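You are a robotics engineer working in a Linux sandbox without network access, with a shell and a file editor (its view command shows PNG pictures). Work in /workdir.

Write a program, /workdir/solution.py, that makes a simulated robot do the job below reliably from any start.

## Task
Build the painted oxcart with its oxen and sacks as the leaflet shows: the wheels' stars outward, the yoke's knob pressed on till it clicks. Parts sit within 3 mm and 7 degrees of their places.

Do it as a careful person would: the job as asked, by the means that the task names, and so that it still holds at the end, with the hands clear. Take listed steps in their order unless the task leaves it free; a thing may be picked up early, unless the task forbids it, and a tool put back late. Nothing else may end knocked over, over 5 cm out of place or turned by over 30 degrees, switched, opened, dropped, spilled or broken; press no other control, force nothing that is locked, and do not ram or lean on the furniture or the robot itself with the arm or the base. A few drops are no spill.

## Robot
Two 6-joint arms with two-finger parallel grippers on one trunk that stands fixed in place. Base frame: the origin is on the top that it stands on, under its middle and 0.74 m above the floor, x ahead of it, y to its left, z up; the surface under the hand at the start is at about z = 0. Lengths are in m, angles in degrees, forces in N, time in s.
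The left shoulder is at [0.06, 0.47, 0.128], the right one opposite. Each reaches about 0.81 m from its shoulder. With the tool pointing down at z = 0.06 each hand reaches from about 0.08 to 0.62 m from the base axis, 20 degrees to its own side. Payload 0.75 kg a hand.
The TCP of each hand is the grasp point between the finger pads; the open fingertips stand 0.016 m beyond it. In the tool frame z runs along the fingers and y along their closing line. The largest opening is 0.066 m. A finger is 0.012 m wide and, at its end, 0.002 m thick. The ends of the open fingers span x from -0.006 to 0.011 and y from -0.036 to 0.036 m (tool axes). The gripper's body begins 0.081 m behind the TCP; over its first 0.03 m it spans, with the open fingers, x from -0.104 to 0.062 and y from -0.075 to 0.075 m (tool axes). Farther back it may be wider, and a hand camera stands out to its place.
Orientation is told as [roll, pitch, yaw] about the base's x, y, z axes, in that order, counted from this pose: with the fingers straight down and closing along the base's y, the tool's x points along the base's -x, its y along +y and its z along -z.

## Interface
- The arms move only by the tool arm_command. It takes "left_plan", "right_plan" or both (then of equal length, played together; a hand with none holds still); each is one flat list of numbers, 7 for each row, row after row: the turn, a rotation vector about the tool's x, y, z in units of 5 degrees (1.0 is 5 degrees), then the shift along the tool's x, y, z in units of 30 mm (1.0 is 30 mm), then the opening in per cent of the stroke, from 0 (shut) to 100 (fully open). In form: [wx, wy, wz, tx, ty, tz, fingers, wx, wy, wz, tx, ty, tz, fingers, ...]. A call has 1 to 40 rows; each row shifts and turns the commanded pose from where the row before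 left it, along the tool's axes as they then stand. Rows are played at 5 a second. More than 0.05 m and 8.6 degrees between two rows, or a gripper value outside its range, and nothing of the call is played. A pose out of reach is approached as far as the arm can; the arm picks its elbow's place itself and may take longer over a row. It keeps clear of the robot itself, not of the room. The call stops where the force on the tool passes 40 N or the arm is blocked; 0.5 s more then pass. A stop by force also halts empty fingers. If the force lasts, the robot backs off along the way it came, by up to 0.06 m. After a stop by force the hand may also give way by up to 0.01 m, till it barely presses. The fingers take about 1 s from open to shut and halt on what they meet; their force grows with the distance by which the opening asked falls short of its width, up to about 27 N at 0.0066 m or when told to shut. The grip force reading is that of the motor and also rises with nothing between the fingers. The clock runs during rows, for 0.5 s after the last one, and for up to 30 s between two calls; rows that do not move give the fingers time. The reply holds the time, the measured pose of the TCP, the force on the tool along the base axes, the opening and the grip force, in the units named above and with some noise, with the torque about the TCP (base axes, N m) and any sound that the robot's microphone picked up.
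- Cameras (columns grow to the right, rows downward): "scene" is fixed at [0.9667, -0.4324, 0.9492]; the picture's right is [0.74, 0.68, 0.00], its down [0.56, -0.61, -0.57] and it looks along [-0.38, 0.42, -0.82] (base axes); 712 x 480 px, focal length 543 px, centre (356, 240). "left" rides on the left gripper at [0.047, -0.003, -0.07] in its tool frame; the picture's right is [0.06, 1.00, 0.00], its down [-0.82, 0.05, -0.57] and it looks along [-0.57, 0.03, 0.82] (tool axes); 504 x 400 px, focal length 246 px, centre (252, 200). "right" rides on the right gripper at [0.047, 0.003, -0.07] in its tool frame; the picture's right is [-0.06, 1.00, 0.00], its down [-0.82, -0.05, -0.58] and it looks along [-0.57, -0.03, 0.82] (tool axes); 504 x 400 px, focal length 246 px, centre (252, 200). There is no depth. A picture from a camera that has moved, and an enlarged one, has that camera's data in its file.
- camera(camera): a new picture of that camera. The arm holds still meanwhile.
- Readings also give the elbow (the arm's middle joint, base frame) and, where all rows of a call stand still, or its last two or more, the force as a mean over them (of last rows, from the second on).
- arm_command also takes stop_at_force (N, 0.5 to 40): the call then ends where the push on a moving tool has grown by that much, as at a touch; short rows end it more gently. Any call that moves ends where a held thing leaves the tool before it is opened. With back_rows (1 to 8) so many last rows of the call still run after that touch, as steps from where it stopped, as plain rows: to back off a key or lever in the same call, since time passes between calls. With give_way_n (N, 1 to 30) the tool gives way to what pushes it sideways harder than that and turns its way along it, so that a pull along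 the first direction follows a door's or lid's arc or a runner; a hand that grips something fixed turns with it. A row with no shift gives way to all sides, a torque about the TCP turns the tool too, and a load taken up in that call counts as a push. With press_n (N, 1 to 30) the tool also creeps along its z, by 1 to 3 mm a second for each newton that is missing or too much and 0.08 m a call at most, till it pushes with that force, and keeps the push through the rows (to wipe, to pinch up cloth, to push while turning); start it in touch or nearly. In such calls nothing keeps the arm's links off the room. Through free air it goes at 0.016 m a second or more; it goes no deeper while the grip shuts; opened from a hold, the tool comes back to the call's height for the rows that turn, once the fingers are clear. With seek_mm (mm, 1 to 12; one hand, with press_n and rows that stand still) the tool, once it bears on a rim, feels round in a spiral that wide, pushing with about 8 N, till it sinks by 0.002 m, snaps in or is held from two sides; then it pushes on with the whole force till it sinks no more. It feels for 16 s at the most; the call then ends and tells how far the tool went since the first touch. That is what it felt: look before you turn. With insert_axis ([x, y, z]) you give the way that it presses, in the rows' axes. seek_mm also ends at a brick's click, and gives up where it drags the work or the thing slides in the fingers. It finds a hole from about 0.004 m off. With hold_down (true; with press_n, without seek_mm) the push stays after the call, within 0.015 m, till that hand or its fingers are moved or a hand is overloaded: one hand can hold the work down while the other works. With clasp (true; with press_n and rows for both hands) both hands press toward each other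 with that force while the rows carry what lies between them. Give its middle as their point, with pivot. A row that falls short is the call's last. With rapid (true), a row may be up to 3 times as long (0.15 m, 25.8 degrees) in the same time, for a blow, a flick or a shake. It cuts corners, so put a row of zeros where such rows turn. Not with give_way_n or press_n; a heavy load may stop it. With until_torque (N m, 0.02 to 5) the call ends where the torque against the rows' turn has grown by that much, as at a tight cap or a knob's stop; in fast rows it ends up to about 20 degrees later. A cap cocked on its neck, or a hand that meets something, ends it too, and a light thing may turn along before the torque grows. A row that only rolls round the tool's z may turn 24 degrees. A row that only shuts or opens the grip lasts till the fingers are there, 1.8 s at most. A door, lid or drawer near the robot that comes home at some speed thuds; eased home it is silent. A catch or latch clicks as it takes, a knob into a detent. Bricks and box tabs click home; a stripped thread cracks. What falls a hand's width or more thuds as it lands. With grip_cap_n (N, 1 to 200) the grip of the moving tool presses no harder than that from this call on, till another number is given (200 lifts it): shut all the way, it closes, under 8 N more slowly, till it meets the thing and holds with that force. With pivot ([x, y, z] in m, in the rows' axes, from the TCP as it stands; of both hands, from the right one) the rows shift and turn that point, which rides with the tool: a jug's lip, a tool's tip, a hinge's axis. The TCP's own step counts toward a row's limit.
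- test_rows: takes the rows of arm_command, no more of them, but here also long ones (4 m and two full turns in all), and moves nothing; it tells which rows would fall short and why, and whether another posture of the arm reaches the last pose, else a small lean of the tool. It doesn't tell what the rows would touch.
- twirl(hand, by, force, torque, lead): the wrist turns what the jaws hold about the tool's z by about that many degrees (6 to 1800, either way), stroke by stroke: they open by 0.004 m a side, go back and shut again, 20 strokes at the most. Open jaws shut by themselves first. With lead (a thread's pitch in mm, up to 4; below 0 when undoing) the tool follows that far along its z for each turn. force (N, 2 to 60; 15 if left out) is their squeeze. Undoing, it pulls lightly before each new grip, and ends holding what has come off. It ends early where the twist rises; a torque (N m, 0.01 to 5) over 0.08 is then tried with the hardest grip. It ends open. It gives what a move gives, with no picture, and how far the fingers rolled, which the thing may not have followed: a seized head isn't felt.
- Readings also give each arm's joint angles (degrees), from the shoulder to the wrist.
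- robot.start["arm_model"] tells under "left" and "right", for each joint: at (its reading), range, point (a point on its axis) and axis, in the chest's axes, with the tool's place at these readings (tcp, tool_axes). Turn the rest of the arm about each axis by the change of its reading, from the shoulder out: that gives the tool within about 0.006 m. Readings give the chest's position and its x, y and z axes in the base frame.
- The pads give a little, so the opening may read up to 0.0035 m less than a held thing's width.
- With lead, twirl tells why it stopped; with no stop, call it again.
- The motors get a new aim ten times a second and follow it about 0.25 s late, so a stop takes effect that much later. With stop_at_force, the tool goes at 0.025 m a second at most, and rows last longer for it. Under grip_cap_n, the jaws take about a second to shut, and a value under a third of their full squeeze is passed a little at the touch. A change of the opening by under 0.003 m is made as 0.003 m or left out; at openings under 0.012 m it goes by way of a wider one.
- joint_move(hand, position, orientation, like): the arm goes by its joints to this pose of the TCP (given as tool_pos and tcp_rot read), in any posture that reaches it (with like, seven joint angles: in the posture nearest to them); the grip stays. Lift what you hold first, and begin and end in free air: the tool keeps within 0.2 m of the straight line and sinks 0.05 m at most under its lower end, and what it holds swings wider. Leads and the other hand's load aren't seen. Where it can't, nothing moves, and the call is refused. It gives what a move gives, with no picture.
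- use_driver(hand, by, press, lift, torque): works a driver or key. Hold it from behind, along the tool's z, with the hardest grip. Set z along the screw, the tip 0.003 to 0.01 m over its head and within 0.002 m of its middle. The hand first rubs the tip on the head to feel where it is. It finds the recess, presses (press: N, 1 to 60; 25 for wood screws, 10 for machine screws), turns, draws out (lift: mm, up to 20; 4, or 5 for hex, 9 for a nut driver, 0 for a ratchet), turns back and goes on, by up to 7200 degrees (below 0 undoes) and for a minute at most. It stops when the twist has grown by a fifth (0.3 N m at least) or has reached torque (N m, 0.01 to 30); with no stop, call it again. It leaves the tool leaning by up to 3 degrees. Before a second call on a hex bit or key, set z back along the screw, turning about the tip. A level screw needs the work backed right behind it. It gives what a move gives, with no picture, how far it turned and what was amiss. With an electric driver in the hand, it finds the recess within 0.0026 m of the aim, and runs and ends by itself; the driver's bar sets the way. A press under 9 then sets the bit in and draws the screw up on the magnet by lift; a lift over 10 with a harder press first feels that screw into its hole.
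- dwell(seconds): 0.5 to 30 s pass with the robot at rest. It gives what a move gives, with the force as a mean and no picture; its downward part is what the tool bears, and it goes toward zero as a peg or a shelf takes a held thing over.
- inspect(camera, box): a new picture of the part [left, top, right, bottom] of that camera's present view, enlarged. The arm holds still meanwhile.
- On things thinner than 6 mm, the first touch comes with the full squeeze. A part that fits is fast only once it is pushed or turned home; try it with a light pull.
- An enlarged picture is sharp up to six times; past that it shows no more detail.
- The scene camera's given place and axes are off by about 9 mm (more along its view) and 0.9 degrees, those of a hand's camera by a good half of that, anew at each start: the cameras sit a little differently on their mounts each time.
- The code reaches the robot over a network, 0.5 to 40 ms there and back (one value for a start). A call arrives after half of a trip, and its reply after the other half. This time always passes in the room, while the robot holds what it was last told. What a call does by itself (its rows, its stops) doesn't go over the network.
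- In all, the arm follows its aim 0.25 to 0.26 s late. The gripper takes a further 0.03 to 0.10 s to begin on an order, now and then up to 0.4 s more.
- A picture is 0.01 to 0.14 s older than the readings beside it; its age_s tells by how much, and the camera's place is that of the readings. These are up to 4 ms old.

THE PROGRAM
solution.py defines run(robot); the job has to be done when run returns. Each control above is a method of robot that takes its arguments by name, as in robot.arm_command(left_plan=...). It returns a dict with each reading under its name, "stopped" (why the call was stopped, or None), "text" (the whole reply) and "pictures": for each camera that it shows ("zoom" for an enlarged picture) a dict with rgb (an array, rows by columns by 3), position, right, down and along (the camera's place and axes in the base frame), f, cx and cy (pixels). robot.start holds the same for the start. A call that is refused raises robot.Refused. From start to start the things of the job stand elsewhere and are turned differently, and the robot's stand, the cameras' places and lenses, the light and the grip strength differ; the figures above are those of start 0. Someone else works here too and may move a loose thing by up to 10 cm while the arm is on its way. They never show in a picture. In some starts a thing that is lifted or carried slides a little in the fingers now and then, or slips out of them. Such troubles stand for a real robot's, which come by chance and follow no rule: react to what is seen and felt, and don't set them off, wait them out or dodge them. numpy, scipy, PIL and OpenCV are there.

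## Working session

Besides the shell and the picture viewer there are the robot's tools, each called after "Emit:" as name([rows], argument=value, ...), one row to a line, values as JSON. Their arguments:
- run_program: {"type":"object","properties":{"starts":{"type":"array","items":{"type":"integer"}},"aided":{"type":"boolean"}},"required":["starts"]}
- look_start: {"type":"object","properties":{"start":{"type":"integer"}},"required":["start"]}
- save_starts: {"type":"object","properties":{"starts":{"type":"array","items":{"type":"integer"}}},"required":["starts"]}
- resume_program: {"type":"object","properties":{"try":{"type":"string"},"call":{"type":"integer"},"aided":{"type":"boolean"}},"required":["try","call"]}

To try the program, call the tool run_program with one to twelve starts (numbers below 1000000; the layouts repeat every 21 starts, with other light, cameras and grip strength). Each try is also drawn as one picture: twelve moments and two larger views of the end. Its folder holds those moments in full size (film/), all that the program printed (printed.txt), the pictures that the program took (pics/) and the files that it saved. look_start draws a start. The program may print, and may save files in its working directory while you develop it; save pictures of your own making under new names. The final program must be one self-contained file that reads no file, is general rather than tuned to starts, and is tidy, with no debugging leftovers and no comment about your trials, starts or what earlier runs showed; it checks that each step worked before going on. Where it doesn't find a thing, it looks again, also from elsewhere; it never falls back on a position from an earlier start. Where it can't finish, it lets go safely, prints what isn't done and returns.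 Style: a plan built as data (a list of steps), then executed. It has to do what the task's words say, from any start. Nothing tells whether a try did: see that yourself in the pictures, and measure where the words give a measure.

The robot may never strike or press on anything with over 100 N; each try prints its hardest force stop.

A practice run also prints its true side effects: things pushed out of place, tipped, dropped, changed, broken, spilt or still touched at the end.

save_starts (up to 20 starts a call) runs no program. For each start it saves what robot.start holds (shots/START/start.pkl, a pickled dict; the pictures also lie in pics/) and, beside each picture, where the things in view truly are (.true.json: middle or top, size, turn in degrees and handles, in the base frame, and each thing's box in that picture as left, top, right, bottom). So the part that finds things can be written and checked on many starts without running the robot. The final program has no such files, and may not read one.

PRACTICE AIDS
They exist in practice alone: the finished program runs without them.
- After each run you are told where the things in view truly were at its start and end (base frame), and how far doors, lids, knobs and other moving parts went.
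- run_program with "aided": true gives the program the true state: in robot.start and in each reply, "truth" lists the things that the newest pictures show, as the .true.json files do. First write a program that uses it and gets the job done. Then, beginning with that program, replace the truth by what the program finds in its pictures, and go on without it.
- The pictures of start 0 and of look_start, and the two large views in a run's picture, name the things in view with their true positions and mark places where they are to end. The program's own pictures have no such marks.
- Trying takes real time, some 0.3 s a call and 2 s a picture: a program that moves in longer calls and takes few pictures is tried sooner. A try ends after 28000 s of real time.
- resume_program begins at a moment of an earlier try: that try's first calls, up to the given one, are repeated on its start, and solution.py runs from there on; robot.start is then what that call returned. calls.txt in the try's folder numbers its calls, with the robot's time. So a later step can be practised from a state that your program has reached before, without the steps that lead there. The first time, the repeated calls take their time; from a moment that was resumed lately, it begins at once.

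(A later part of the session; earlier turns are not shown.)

View /workdir/start0/pics/000_scene.png

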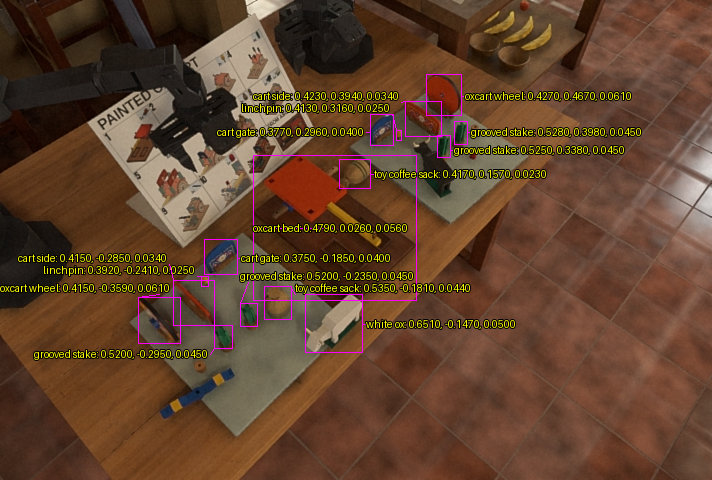

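```bash
cd /workdir && cat tmp/d1.py && cat tmp/e4.py && cat tmp/f1.py && cat shots/0/pics/000_scene.true.json | head -c 3000; ls shots shots/0 shots/0/pics runs/009_start21
```

```text
exec(open('/workdir/tmp/f1.py').read());exec(open('old/src1/e_find.py').read())
from types import SimpleNamespace as N
DECK_TOP,PLATE_TOP,FELT_TOP=91.5,15.4,10;TABLE=np.array([[0.24,-.62],[.78,.66]])
UP=[(0,0,-1)];OXR=UP+[(0,1,-.1),(0,-1,-.1)]
KINDS=dict(bed=N(paint='red',rests=UP,fold=1),tray=N(paint='felt',rests=UP,fold=1),trayL=N(paint='felt',rests=UP,fold=1),leaflet=N(paint='white',rests=UP,fold=1),
 ox=N(paint='white',rests=OXR,fold=1),oxB=N(paint='black',rests=OXR,fold=1),sack=N(paint='tan',rests=UP+[(1,0,0)],fold=0),pin=N(paint='yellow',rests=UP+[(1,0,-.12)],fold=0),
 knob=N(paint='crimson',rests=UP+[(1,0,0),(0,0,1)],fold=0),yoke=N(paint='blue',rests=UP+[(0,1,0),(0,0,1)],fold=2))
def mismatch(kind,a,b):
    f=KINDS[kind].fold
    return 0,(min(gap_between(a@flat_pose(0,0,0,2*np.pi*k/f),b)[1] for k in range(f)) if f else np.arccos(np.clip(a[:3,2]@b[:3,2],-1,1)))
def mosaic(run):
    full=loadpic(sorted(glob.glob(f'{run}/pics/*_scene.png'))[1]);S=cv2.resize(full['rgb'],None,fx=6,fy=6,interpolation=cv2.INTER_CUBIC)
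    for f in sorted(glob.glob(f'{run}/pics/*_zoom.png'))[:45]:
        z=loadpic(f)
        if abs(z['f']/full['f']-6)>.01:continue
        x,y=int(round(full['cx']*6-z['cx'])),int(round(full['cy']*6-z['cy']));o=S[y:y+480,x:x+712];t=z['rgb'][:o.shape[0],:o.shape[1]];o[:]=np.clip(t*(o.mean()/t.mean()),0,255)
    return full,S
def zoom(P,S,X,r):
    u,d=P.project(X);h=max(40,min(239,r*P.f/d));w=h*712/480;u=np.clip(u+.5,[w,h],[712-w,480-h]);k=240/h
    M=np.array([[k/6,0,-(u[0]-w)*k+k/12-.5],[0,k/6,-(u[1]-h)*k+k/12-.5]]);B=S if k>4 else cv2.blur(S,(int(3/k)*2+1,)*2)
    return Picture(dict(rgb=cv2.warpAffine(B,M,(712,480)),f=P.f*k,cx=(356-u[0]+w)*k,cy=(240-u[1]+h)*k),P.eye)
def racked(t,s):
    return [Body('side','side',t.pose@pose((0,0,.01))),Body('gate','gate',t.pose@flat_pose(-.04,.1*s,.01,np.pi/2)),Body('wheel','wheel',t.pose@pose((0,-.07*s,.061),tool_rotation(EZ,-s*EY)))]+[Body('stake','stake',t.pose@pose((.105,y*s,.024))) for y in(-.01,.05)]
def survey(run):
    full,S=mosaic(run);nom=camera_pose(full);E=Eye(nom);P=Picture(full,E);B=[];floors=[];log=''
    def find(kind,spots=None):
        nonlocal log
        b=Body(kind,kind);t=time.time();res=[]
        for X in spots if spots is not None else likely_spots(P,b,B,5):
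            res.append(identify(zoom(P,S,X,b.shape.radius*1.6),b,X,B,floors))
            if res[-1][0]>.55:break
        q,b.pose=max(res,key=lambda r:r[0]) if res else (0,None)
        log+=f' {kind}{np.array([r[0] for r in res])}'
        if b.pose is not None:B.append(b);log+=f'{np.arccos(b.pose[2,2])/DEG:.0f}/{carry(b.pose,b.shape.points)[:,2].min()/MM:.0f}'
        return b
    bed=find('bed',[np.array([.49,.03,.05])]);bed.pose=flat_pose(*bed.pose[:2,3],0,yaw_of(bed.pose));CAM=(nom,[.7,.7,.7,10,10,10]);FL=[.01,.01,10,30,30,.01]
    fit([(P,bed)],{bed:(bed.pose,FL),E:CAM},B,(15,10,6,4))
    for k,s in(('tray',1),('trayL',-1)):
        t=find(k,[bed.pose[:3,3]+[0,-.3*s,.01]]);t.pose=flat_pose(*t.pose[:2,3],0,yaw_of(t.pose))
    fit([(P,b) for b in B],{E:CAM,**{b:(b.pose,FL) for b in B}},B,(15,10,6,4));floors+=B
    B+=racked(B[1],1)+racked(B[2],-1)
    def allfit(R):
        SS=[(zoom(P,S,b.middle,b.shape.radius*(.7 if b in floors else 1.1)),b) for b in B]+[(zoom(P,S,carry(bed.pose,[x,0,.06]),.07),bed) for x in(-.075,.09)]
        lo={E:CAM,**{b:(b.pose,FL if b in floors or b.kind=='leaflet' else [1,1,3,3,3,.2] if b.kind in('side','gate','wheel','stake') else [3,3,5,5,5,3]) for b in B}};a,_=fit(SS,lo,B,R);return SS,lo,a
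    SS,lo,a=allfit((5,3,2,1));log+=f' racked{np.array([v[0] for v in a.values()])}'
    find('leaflet',[bed.pose[:3,3]+[-.33,0,.135]])
    for k in('ox','oxB','yoke','sack','sack','pin','pin','knob'):find(k)
    print(run,log);SS,lo,a=allfit((1,))
    return SS,lo,B,overlay(zoom(P,S,bed.middle,.36),B,B)
if __name__=='__main__':
    R=[survey('runs/'+r) for r in sys.argv[1:]];save('tmp/m1.png',sheet([r[3] for r in R],2))
    for n,r in zip(sys.argv[1:],R):pickle.dump(r,open(f'tmp/sv_{n}.pkl','wb'))
def grav(q):
    T,ax,pt=arm_frames((0,0,0),q)
    cs=[(0.8,pt[1]+(pt[2]-pt[1])*.7,1),(0.75,pt[2]+(pt[4]-pt[2])*.62,2),(0.75,pt[4]+(T[:3,3]-pt[4])*.4,5)]
    return np.array([sum(m*np.cross(c-pt[j],[0,0,-9.8])@ax[j] for m,c,k in cs if j<=k) for j in range(6)])
class Fine:
    def __init__(a,s,h):
        a.s,a.h,a.sh=s,h,s.sh[h];a.b=np.zeros(6);a.w=np.zeros(6);a.d=np.zeros(6);a.take(s.last)
    def take(a,r):
        a.T=read_tool(r,a.h);q=read_joints(r,a.h);J=jacobian(a.sh,q)/SC[:,None];e=twist_between(arm_frames(a.sh,q)[0],a.T)/SC
        a.q=joints_for(a.sh,a.T)[0];a.r=r
    def lag(a,q,d):
        g=grav(q);return (g*[0,.17,.05,1.2,.7,0]+d*([.2,.45,.45,.2,.35,.33]+abs(g)*[0,.11,0,1.2,.3,0]))*DEG+a.b+d*a.w
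    def go(a,T,step=.03,tail=0,gain=.7):
        s=a.s;P=line(a.T,T,step,7*DEG);Q=joints_for(a.sh,P)[0];d=a.d.copy();x=a.q.copy();C=[]
        db=np.array([.03,.08,.06,.08,.08,.15])*DEG
        for q in Q:
            d=np.where(abs(q-x)>db,np.sign(q-x),d);x=np.clip(x,q-db,q+db)
            if not C:C.append(a.q-a.lag(a.q,.7*d+.3*a.d))
            C.append(q-a.lag(q,d))
        C+=[C[-1]]*tail;rows=[];c=s.cmd[a.h]
        for q in C:rows+=line(c,arm_frames(a.sh,q)[0],.045,8*DEG);c=rows[-1]
        r=s.r.arm_command(**{a.h+'_plan':s.rows(a.h,rows)});s.cmd[a.h]=c;s.last=r;a.take(r);a.d=d
        e=a.q-Q[-1];a.b+=gain*.65*e;a.w+=gain*.35*e*d
        if r['stopped']:print('STOP',r['stopped'])
        return twist_between(T@pose((0,0,.02)),a.T@pose((0,0,.02)))[3:]/MM
def run(robot):
    import sys
    sys.stdout=open('out.txt','w',buffering=1)
    s=Simple(robot);t=time.time()
    for h in SIDE: s.cmd[h]=pose(s.cmd[h][:3,3]+[0,0,.006],DOWN)
    park={h:aim([0.22,0.68*SIDE[h],0.25],50*SIDE[h],0) for h in SIDE}
    for h in SIDE: s.go(h,aim([.35,.4*SIDE[h],.28],0,0));s.go(h,park[h]);s.pic(h)
    r=s.pic('scene');p=Picture(r['pictures']['scene'],Eye(camera_pose(r['pictures']['scene'])));truth={}
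    C=p.project([[x,y,z] for x in (0.2,0.76) for y in (-0.5,0.55) for z in (0,0.1)])[0]
    hull=cv2.convexHull(C.astype(np.float32))
    for y in range(0,401,80):
        for x in np.arange(6)*712/6:
            if cv2.pointPolygonTest(hull,(x+59.,y+40.),True)>-45:
                for k in s.pic('scene',[x,y,x+712/6,y+80])['truth']:truth[k['name'],tuple(k['centre'])]=k
    truth=list(truth.values());pickle.dump(truth,open('truth.pkl','wb'));y0=[k for k in truth if 'bed' in k['name']][0]['centre'][1]
    for h in SIDE:
        s.go(h,aim([.35,.4*SIDE[h],.25],0,0))
        for k in truth:
            c=np.array(k['centre'])
            if (c[1]-y0)*SIDE[h]<0.03 or not any(w in k['name'] for w in('knob','yoke','linch','sack','e ox','k ox')):continue
            az=np.arctan2(c[1]-s.sh[h][1],c[0]-.06)/DEG
            for da,tilt in((-25,10),(25,-5)):
                T=aim([0,0,0],az+da,tilt);v=T[:3,:3]@unit([-.33,0,.94]);cam=c-v*(.21-c[2])/-v[2];T[:3,3]=cam-T[:3,:3]@[.048,0,-.07]
                while joints_for(s.sh[h],T)[1]>.575:T[:2,3]-=.01*unit(T[:2,3]-s.sh[h][:2])
                if T[0,3]<.36 and abs(T[1,3])<.36:continue
                s.go(h,T);x=s.pic(h)['pictures'][h];u,d=Picture(x,Eye(camera_pose(x))).project(c);w=max(50,(max(k['size'])/2+.03)*246/d)
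                u=np.clip(u,[w*1.26,w],[504-w*1.26,400-w]);s.pic(h,[u[0]-w*1.26,u[1]-w,u[0]+w*1.26,u[1]+w])
        s.go(h,aim([.35,.4*SIDE[h],.25],0,0))
    s.dump();print(time.time()-t)
    h='left';T=aim([0.46,0.12,0.17],-60,40);s.go(h,shifted(T,[0,0,.04]));a=Fine(s,h);rng=np.random.default_rng(0)
    for step in(.002,.005,.01):
        o=[]
        for i in range(7):
            a.go(shifted(T,[0,0,.02]),.01,gain=.5*(i<2));o.append(a.go(T,step,gain=.8*(i<2)))
        print('repeat',step);print(np.array(o).T)
    for i in range(3):
        T2=shifted(T,rng.normal(0,.002,3));print('settle');print(np.array([a.go(T2) for k in range(8)]).T)
    for st in(.0015,.003):
        a.go(shifted(T,[0,0,.04]));print('descend',st);print(np.array([a.go(shifted(T,[0,0,.025-k*st]),.002,gain=.5) for k in range(12)]).T)
    for sp in(.56,.575,.585,.592,.598,.602):
        T=aim([0.5,0.25,0.18],-25,55)
        while joints_for(a.sh,T)[1]<sp:T[:2,3]+=.0005*unit(T[:2,3]-a.sh[:2])
        for dz in(0,-.02,0):
            e=a.go(shifted(T,[0,0,dz]),.01,gain=.4);print(sp,e,a.r['left_wrist_force'],a.r['t'])
        if a.r['stopped']:break
    print(a.r['text'])
import sys; sys.path.insert(0,'/workdir')
from dev import *
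for f in ('old/src1/a_geom.py','old/src1/b_shape.py','tmp/pshapes.py','old/src1/c_paint.py','old/src1/d_see.py','old/src1/x_util.py','old/src1/x_draw.py'): exec(open(f).read())
def truthbodies(T):
    B=[]
    for t in T:
        c=t['centre'];y=t['yaw']*DEG;n=t['name']
        if n=='oxcart bed':B.append(Body(n,'bed',flat_pose(c[0],c[1],0,y-np.pi/2)))
        if n=='cart side':B.append(Body(n,'side',flat_pose(c[0],c[1],.01,y)))
        if n=='cart side':B.append(Body('tray','tray' if c[1]<0 else 'trayL',flat_pose(c[0],c[1],0,y+np.pi)))
        if n=='white ox':B.append(Body(n,'ox',flat_pose(c[0],c[1],.01,y-np.pi/2)))
        if n=='toy coffee sack' and t['tilt']==0:B.append(Body(n,'sack',flat_pose(c[0],c[1],t['foot_top_z'][0],y)))
        if n=='cart gate':B.append(Body(n,'gate',flat_pose(c[0],c[1],.01,y)))
        if n=='grooved stake':B.append(Body(n,'stake',flat_pose(c[0],c[1],.024,y)))
        if n=='linchpin':B.append(Body(n,'pin',flat_pose(c[0],c[1],t['foot_top_z'][0],y)))
        if n=='oxcart wheel':
            z=np.array([np.cos(y),np.sin(y),0]);z*=np.sign(z[1]*c[1])
            B.append(Body(n,'wheel',pose(c-z*.0045,tool_rotation(EZ,z))))
    return B
{"time_s": 0.0, "things": [{"name": "oxcart bed", "centre": [0.479, 0.026, 0.056], "size": [0.18, 0.31, 0.111], "yaw": 89.0, "tilt": 0, "foot_top_z": [0.0, 0.111], "box": [253, 155, 416, 300]}, {"name": "oxcart wheel", "centre": [0.415, -0.359, 0.061], "size": [0.102, 0.102, 0.017], "yaw": -89.0, "tilt": 90, "foot_top_z": [0.01, 0.112], "box": [138, 297, 180, 343]}, {"name": "linchpin", "centre": [0.392, -0.241, 0.025], "size": [0.012, 0.012, 0.03], "yaw": 144.0, "tilt": 0, "foot_top_z": [0.01, 0.04], "box": [201, 276, 208, 286]}, {"name": "grooved stake", "centre": [0.52, -0.295, 0.045], "size": [0.016, 0.016,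 0.065], "yaw": 90.0, "tilt": 0, "foot_top_z": [0.012, 0.077], "box": [214, 325, 232, 348]}, {"name": "grooved stake", "centre": [0.52, -0.235, 0.045], "size": [0.016, 0.016, 0.065], "yaw": 90.0, "tilt": 0, "foot_top_z": [0.012, 0.077], "box": [240, 303, 257, 326]}, {"name": "cart side", "centre": [0.415, -0.285, 0.034], "size": [0.107, 0.005, 0.047], "yaw": -180.0, "tilt": 0, "foot_top_z": [0.01, 0.057], "box": [173, 280, 214, 325]}, {"name": "cart gate", "centre": [0.375, -0.185, 0.04], "size": [0.071, 0.005, 0.06], "yaw": 90.0, "tilt": 0, "foot_top_z": [0.01, 0.07], "box": [204, 239, 237, 274]}, {"name": "toy coffee sack", "centre": [0.535, -0.181, 0.044], "size": [0.047, 0.047, 0.068], "yaw": 7.0, "tilt": 0, "foot_top_z": [0.01, 0.078], "box": [264, 286, 291, 319]}, {"name": "white ox", "centre": [0.651, -0.147, 0.05], "size": [0.046, 0.124, 0.081], "yaw": 1.0, "tilt": 0, "foot_top_z": [0.01, 0.091], "box": [305, 294, 362, 352]}, {"name": "oxcart wheel", "centre": [0.427, 0.467, 0.061], "size": [0.102, 0.102, 0.017], "yaw": -91.0, "tilt": 90, "foot_top_z": [0.01, 0.112], "box": [426, 74, 461, 115]}, {"name": "linchpin", "centre": [0.413, 0.316, 0.025], "size": [0.012, 0.012, 0.03], "yaw": 91.0, "tilt": 0, "foot_top_z": [0.01, 0.04], "box": [396, 130, 401, 140]}, {"name": "grooved stake", "centre": [0.528, 0.398, 0.045], "size": [0.016, 0.016, 0.065], "yaw": 87.0, "tilt": 0, "foot_top_z": [0.012, 0.077], "box": [454, 121, 467, 144]}, {"name": "grooved stake", "centre": [0.525, 0.338, 0.045], "size": [0.016, 0.016, 0.065], "yaw": 87.0, "tilt": 0, "foot_top_z": [0.012, 0.077], "box": [437, 135, 450, 157]}, {"name": "cart side", "centre": [0.423, 0.394, 0.034], "size": [0.107, 0.005, 0.047], "yaw": 177.0, "tilt": 0, "foot_top_z": [0.01, 0.057], "box": [405, 101, 441, 136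]}, {"name": "cart gate", "centre": [0.377, 0.296, 0.04], "size": [0.071, 0.005, 0.06], "yaw": 87.0, "tilt": 0, "foot_top_z": [0.01, 0.07], "box": [370, 114, 393, 145]}, {"name": "toy coffee sack", "centre": [0.417, 0.157, 0.023], "size": [0.047, 0.047, 0.068], "yaw": -178.0, "tilt": 89, "foot_top_z": [-0.009, 0.055], "box": [339, 159, 370, 188]}]}runs/009_start21:
calls.txt
film
film.png
log.pkl
out.txt
pics
printed.txt
solution.py
truth.pkl

shots:
0
1
10
11
12
13
14
15
16
17
18
19
2
3
4
5
6
7
8
9

shots/0:
pics
start.pkl

shots/0/pics:
000_left.json
000_left.png
000_left.true.json
000_right.json
000_right.png
000_right.true.json
000_scene.json
000_scene.png
000_scene.true.json
```

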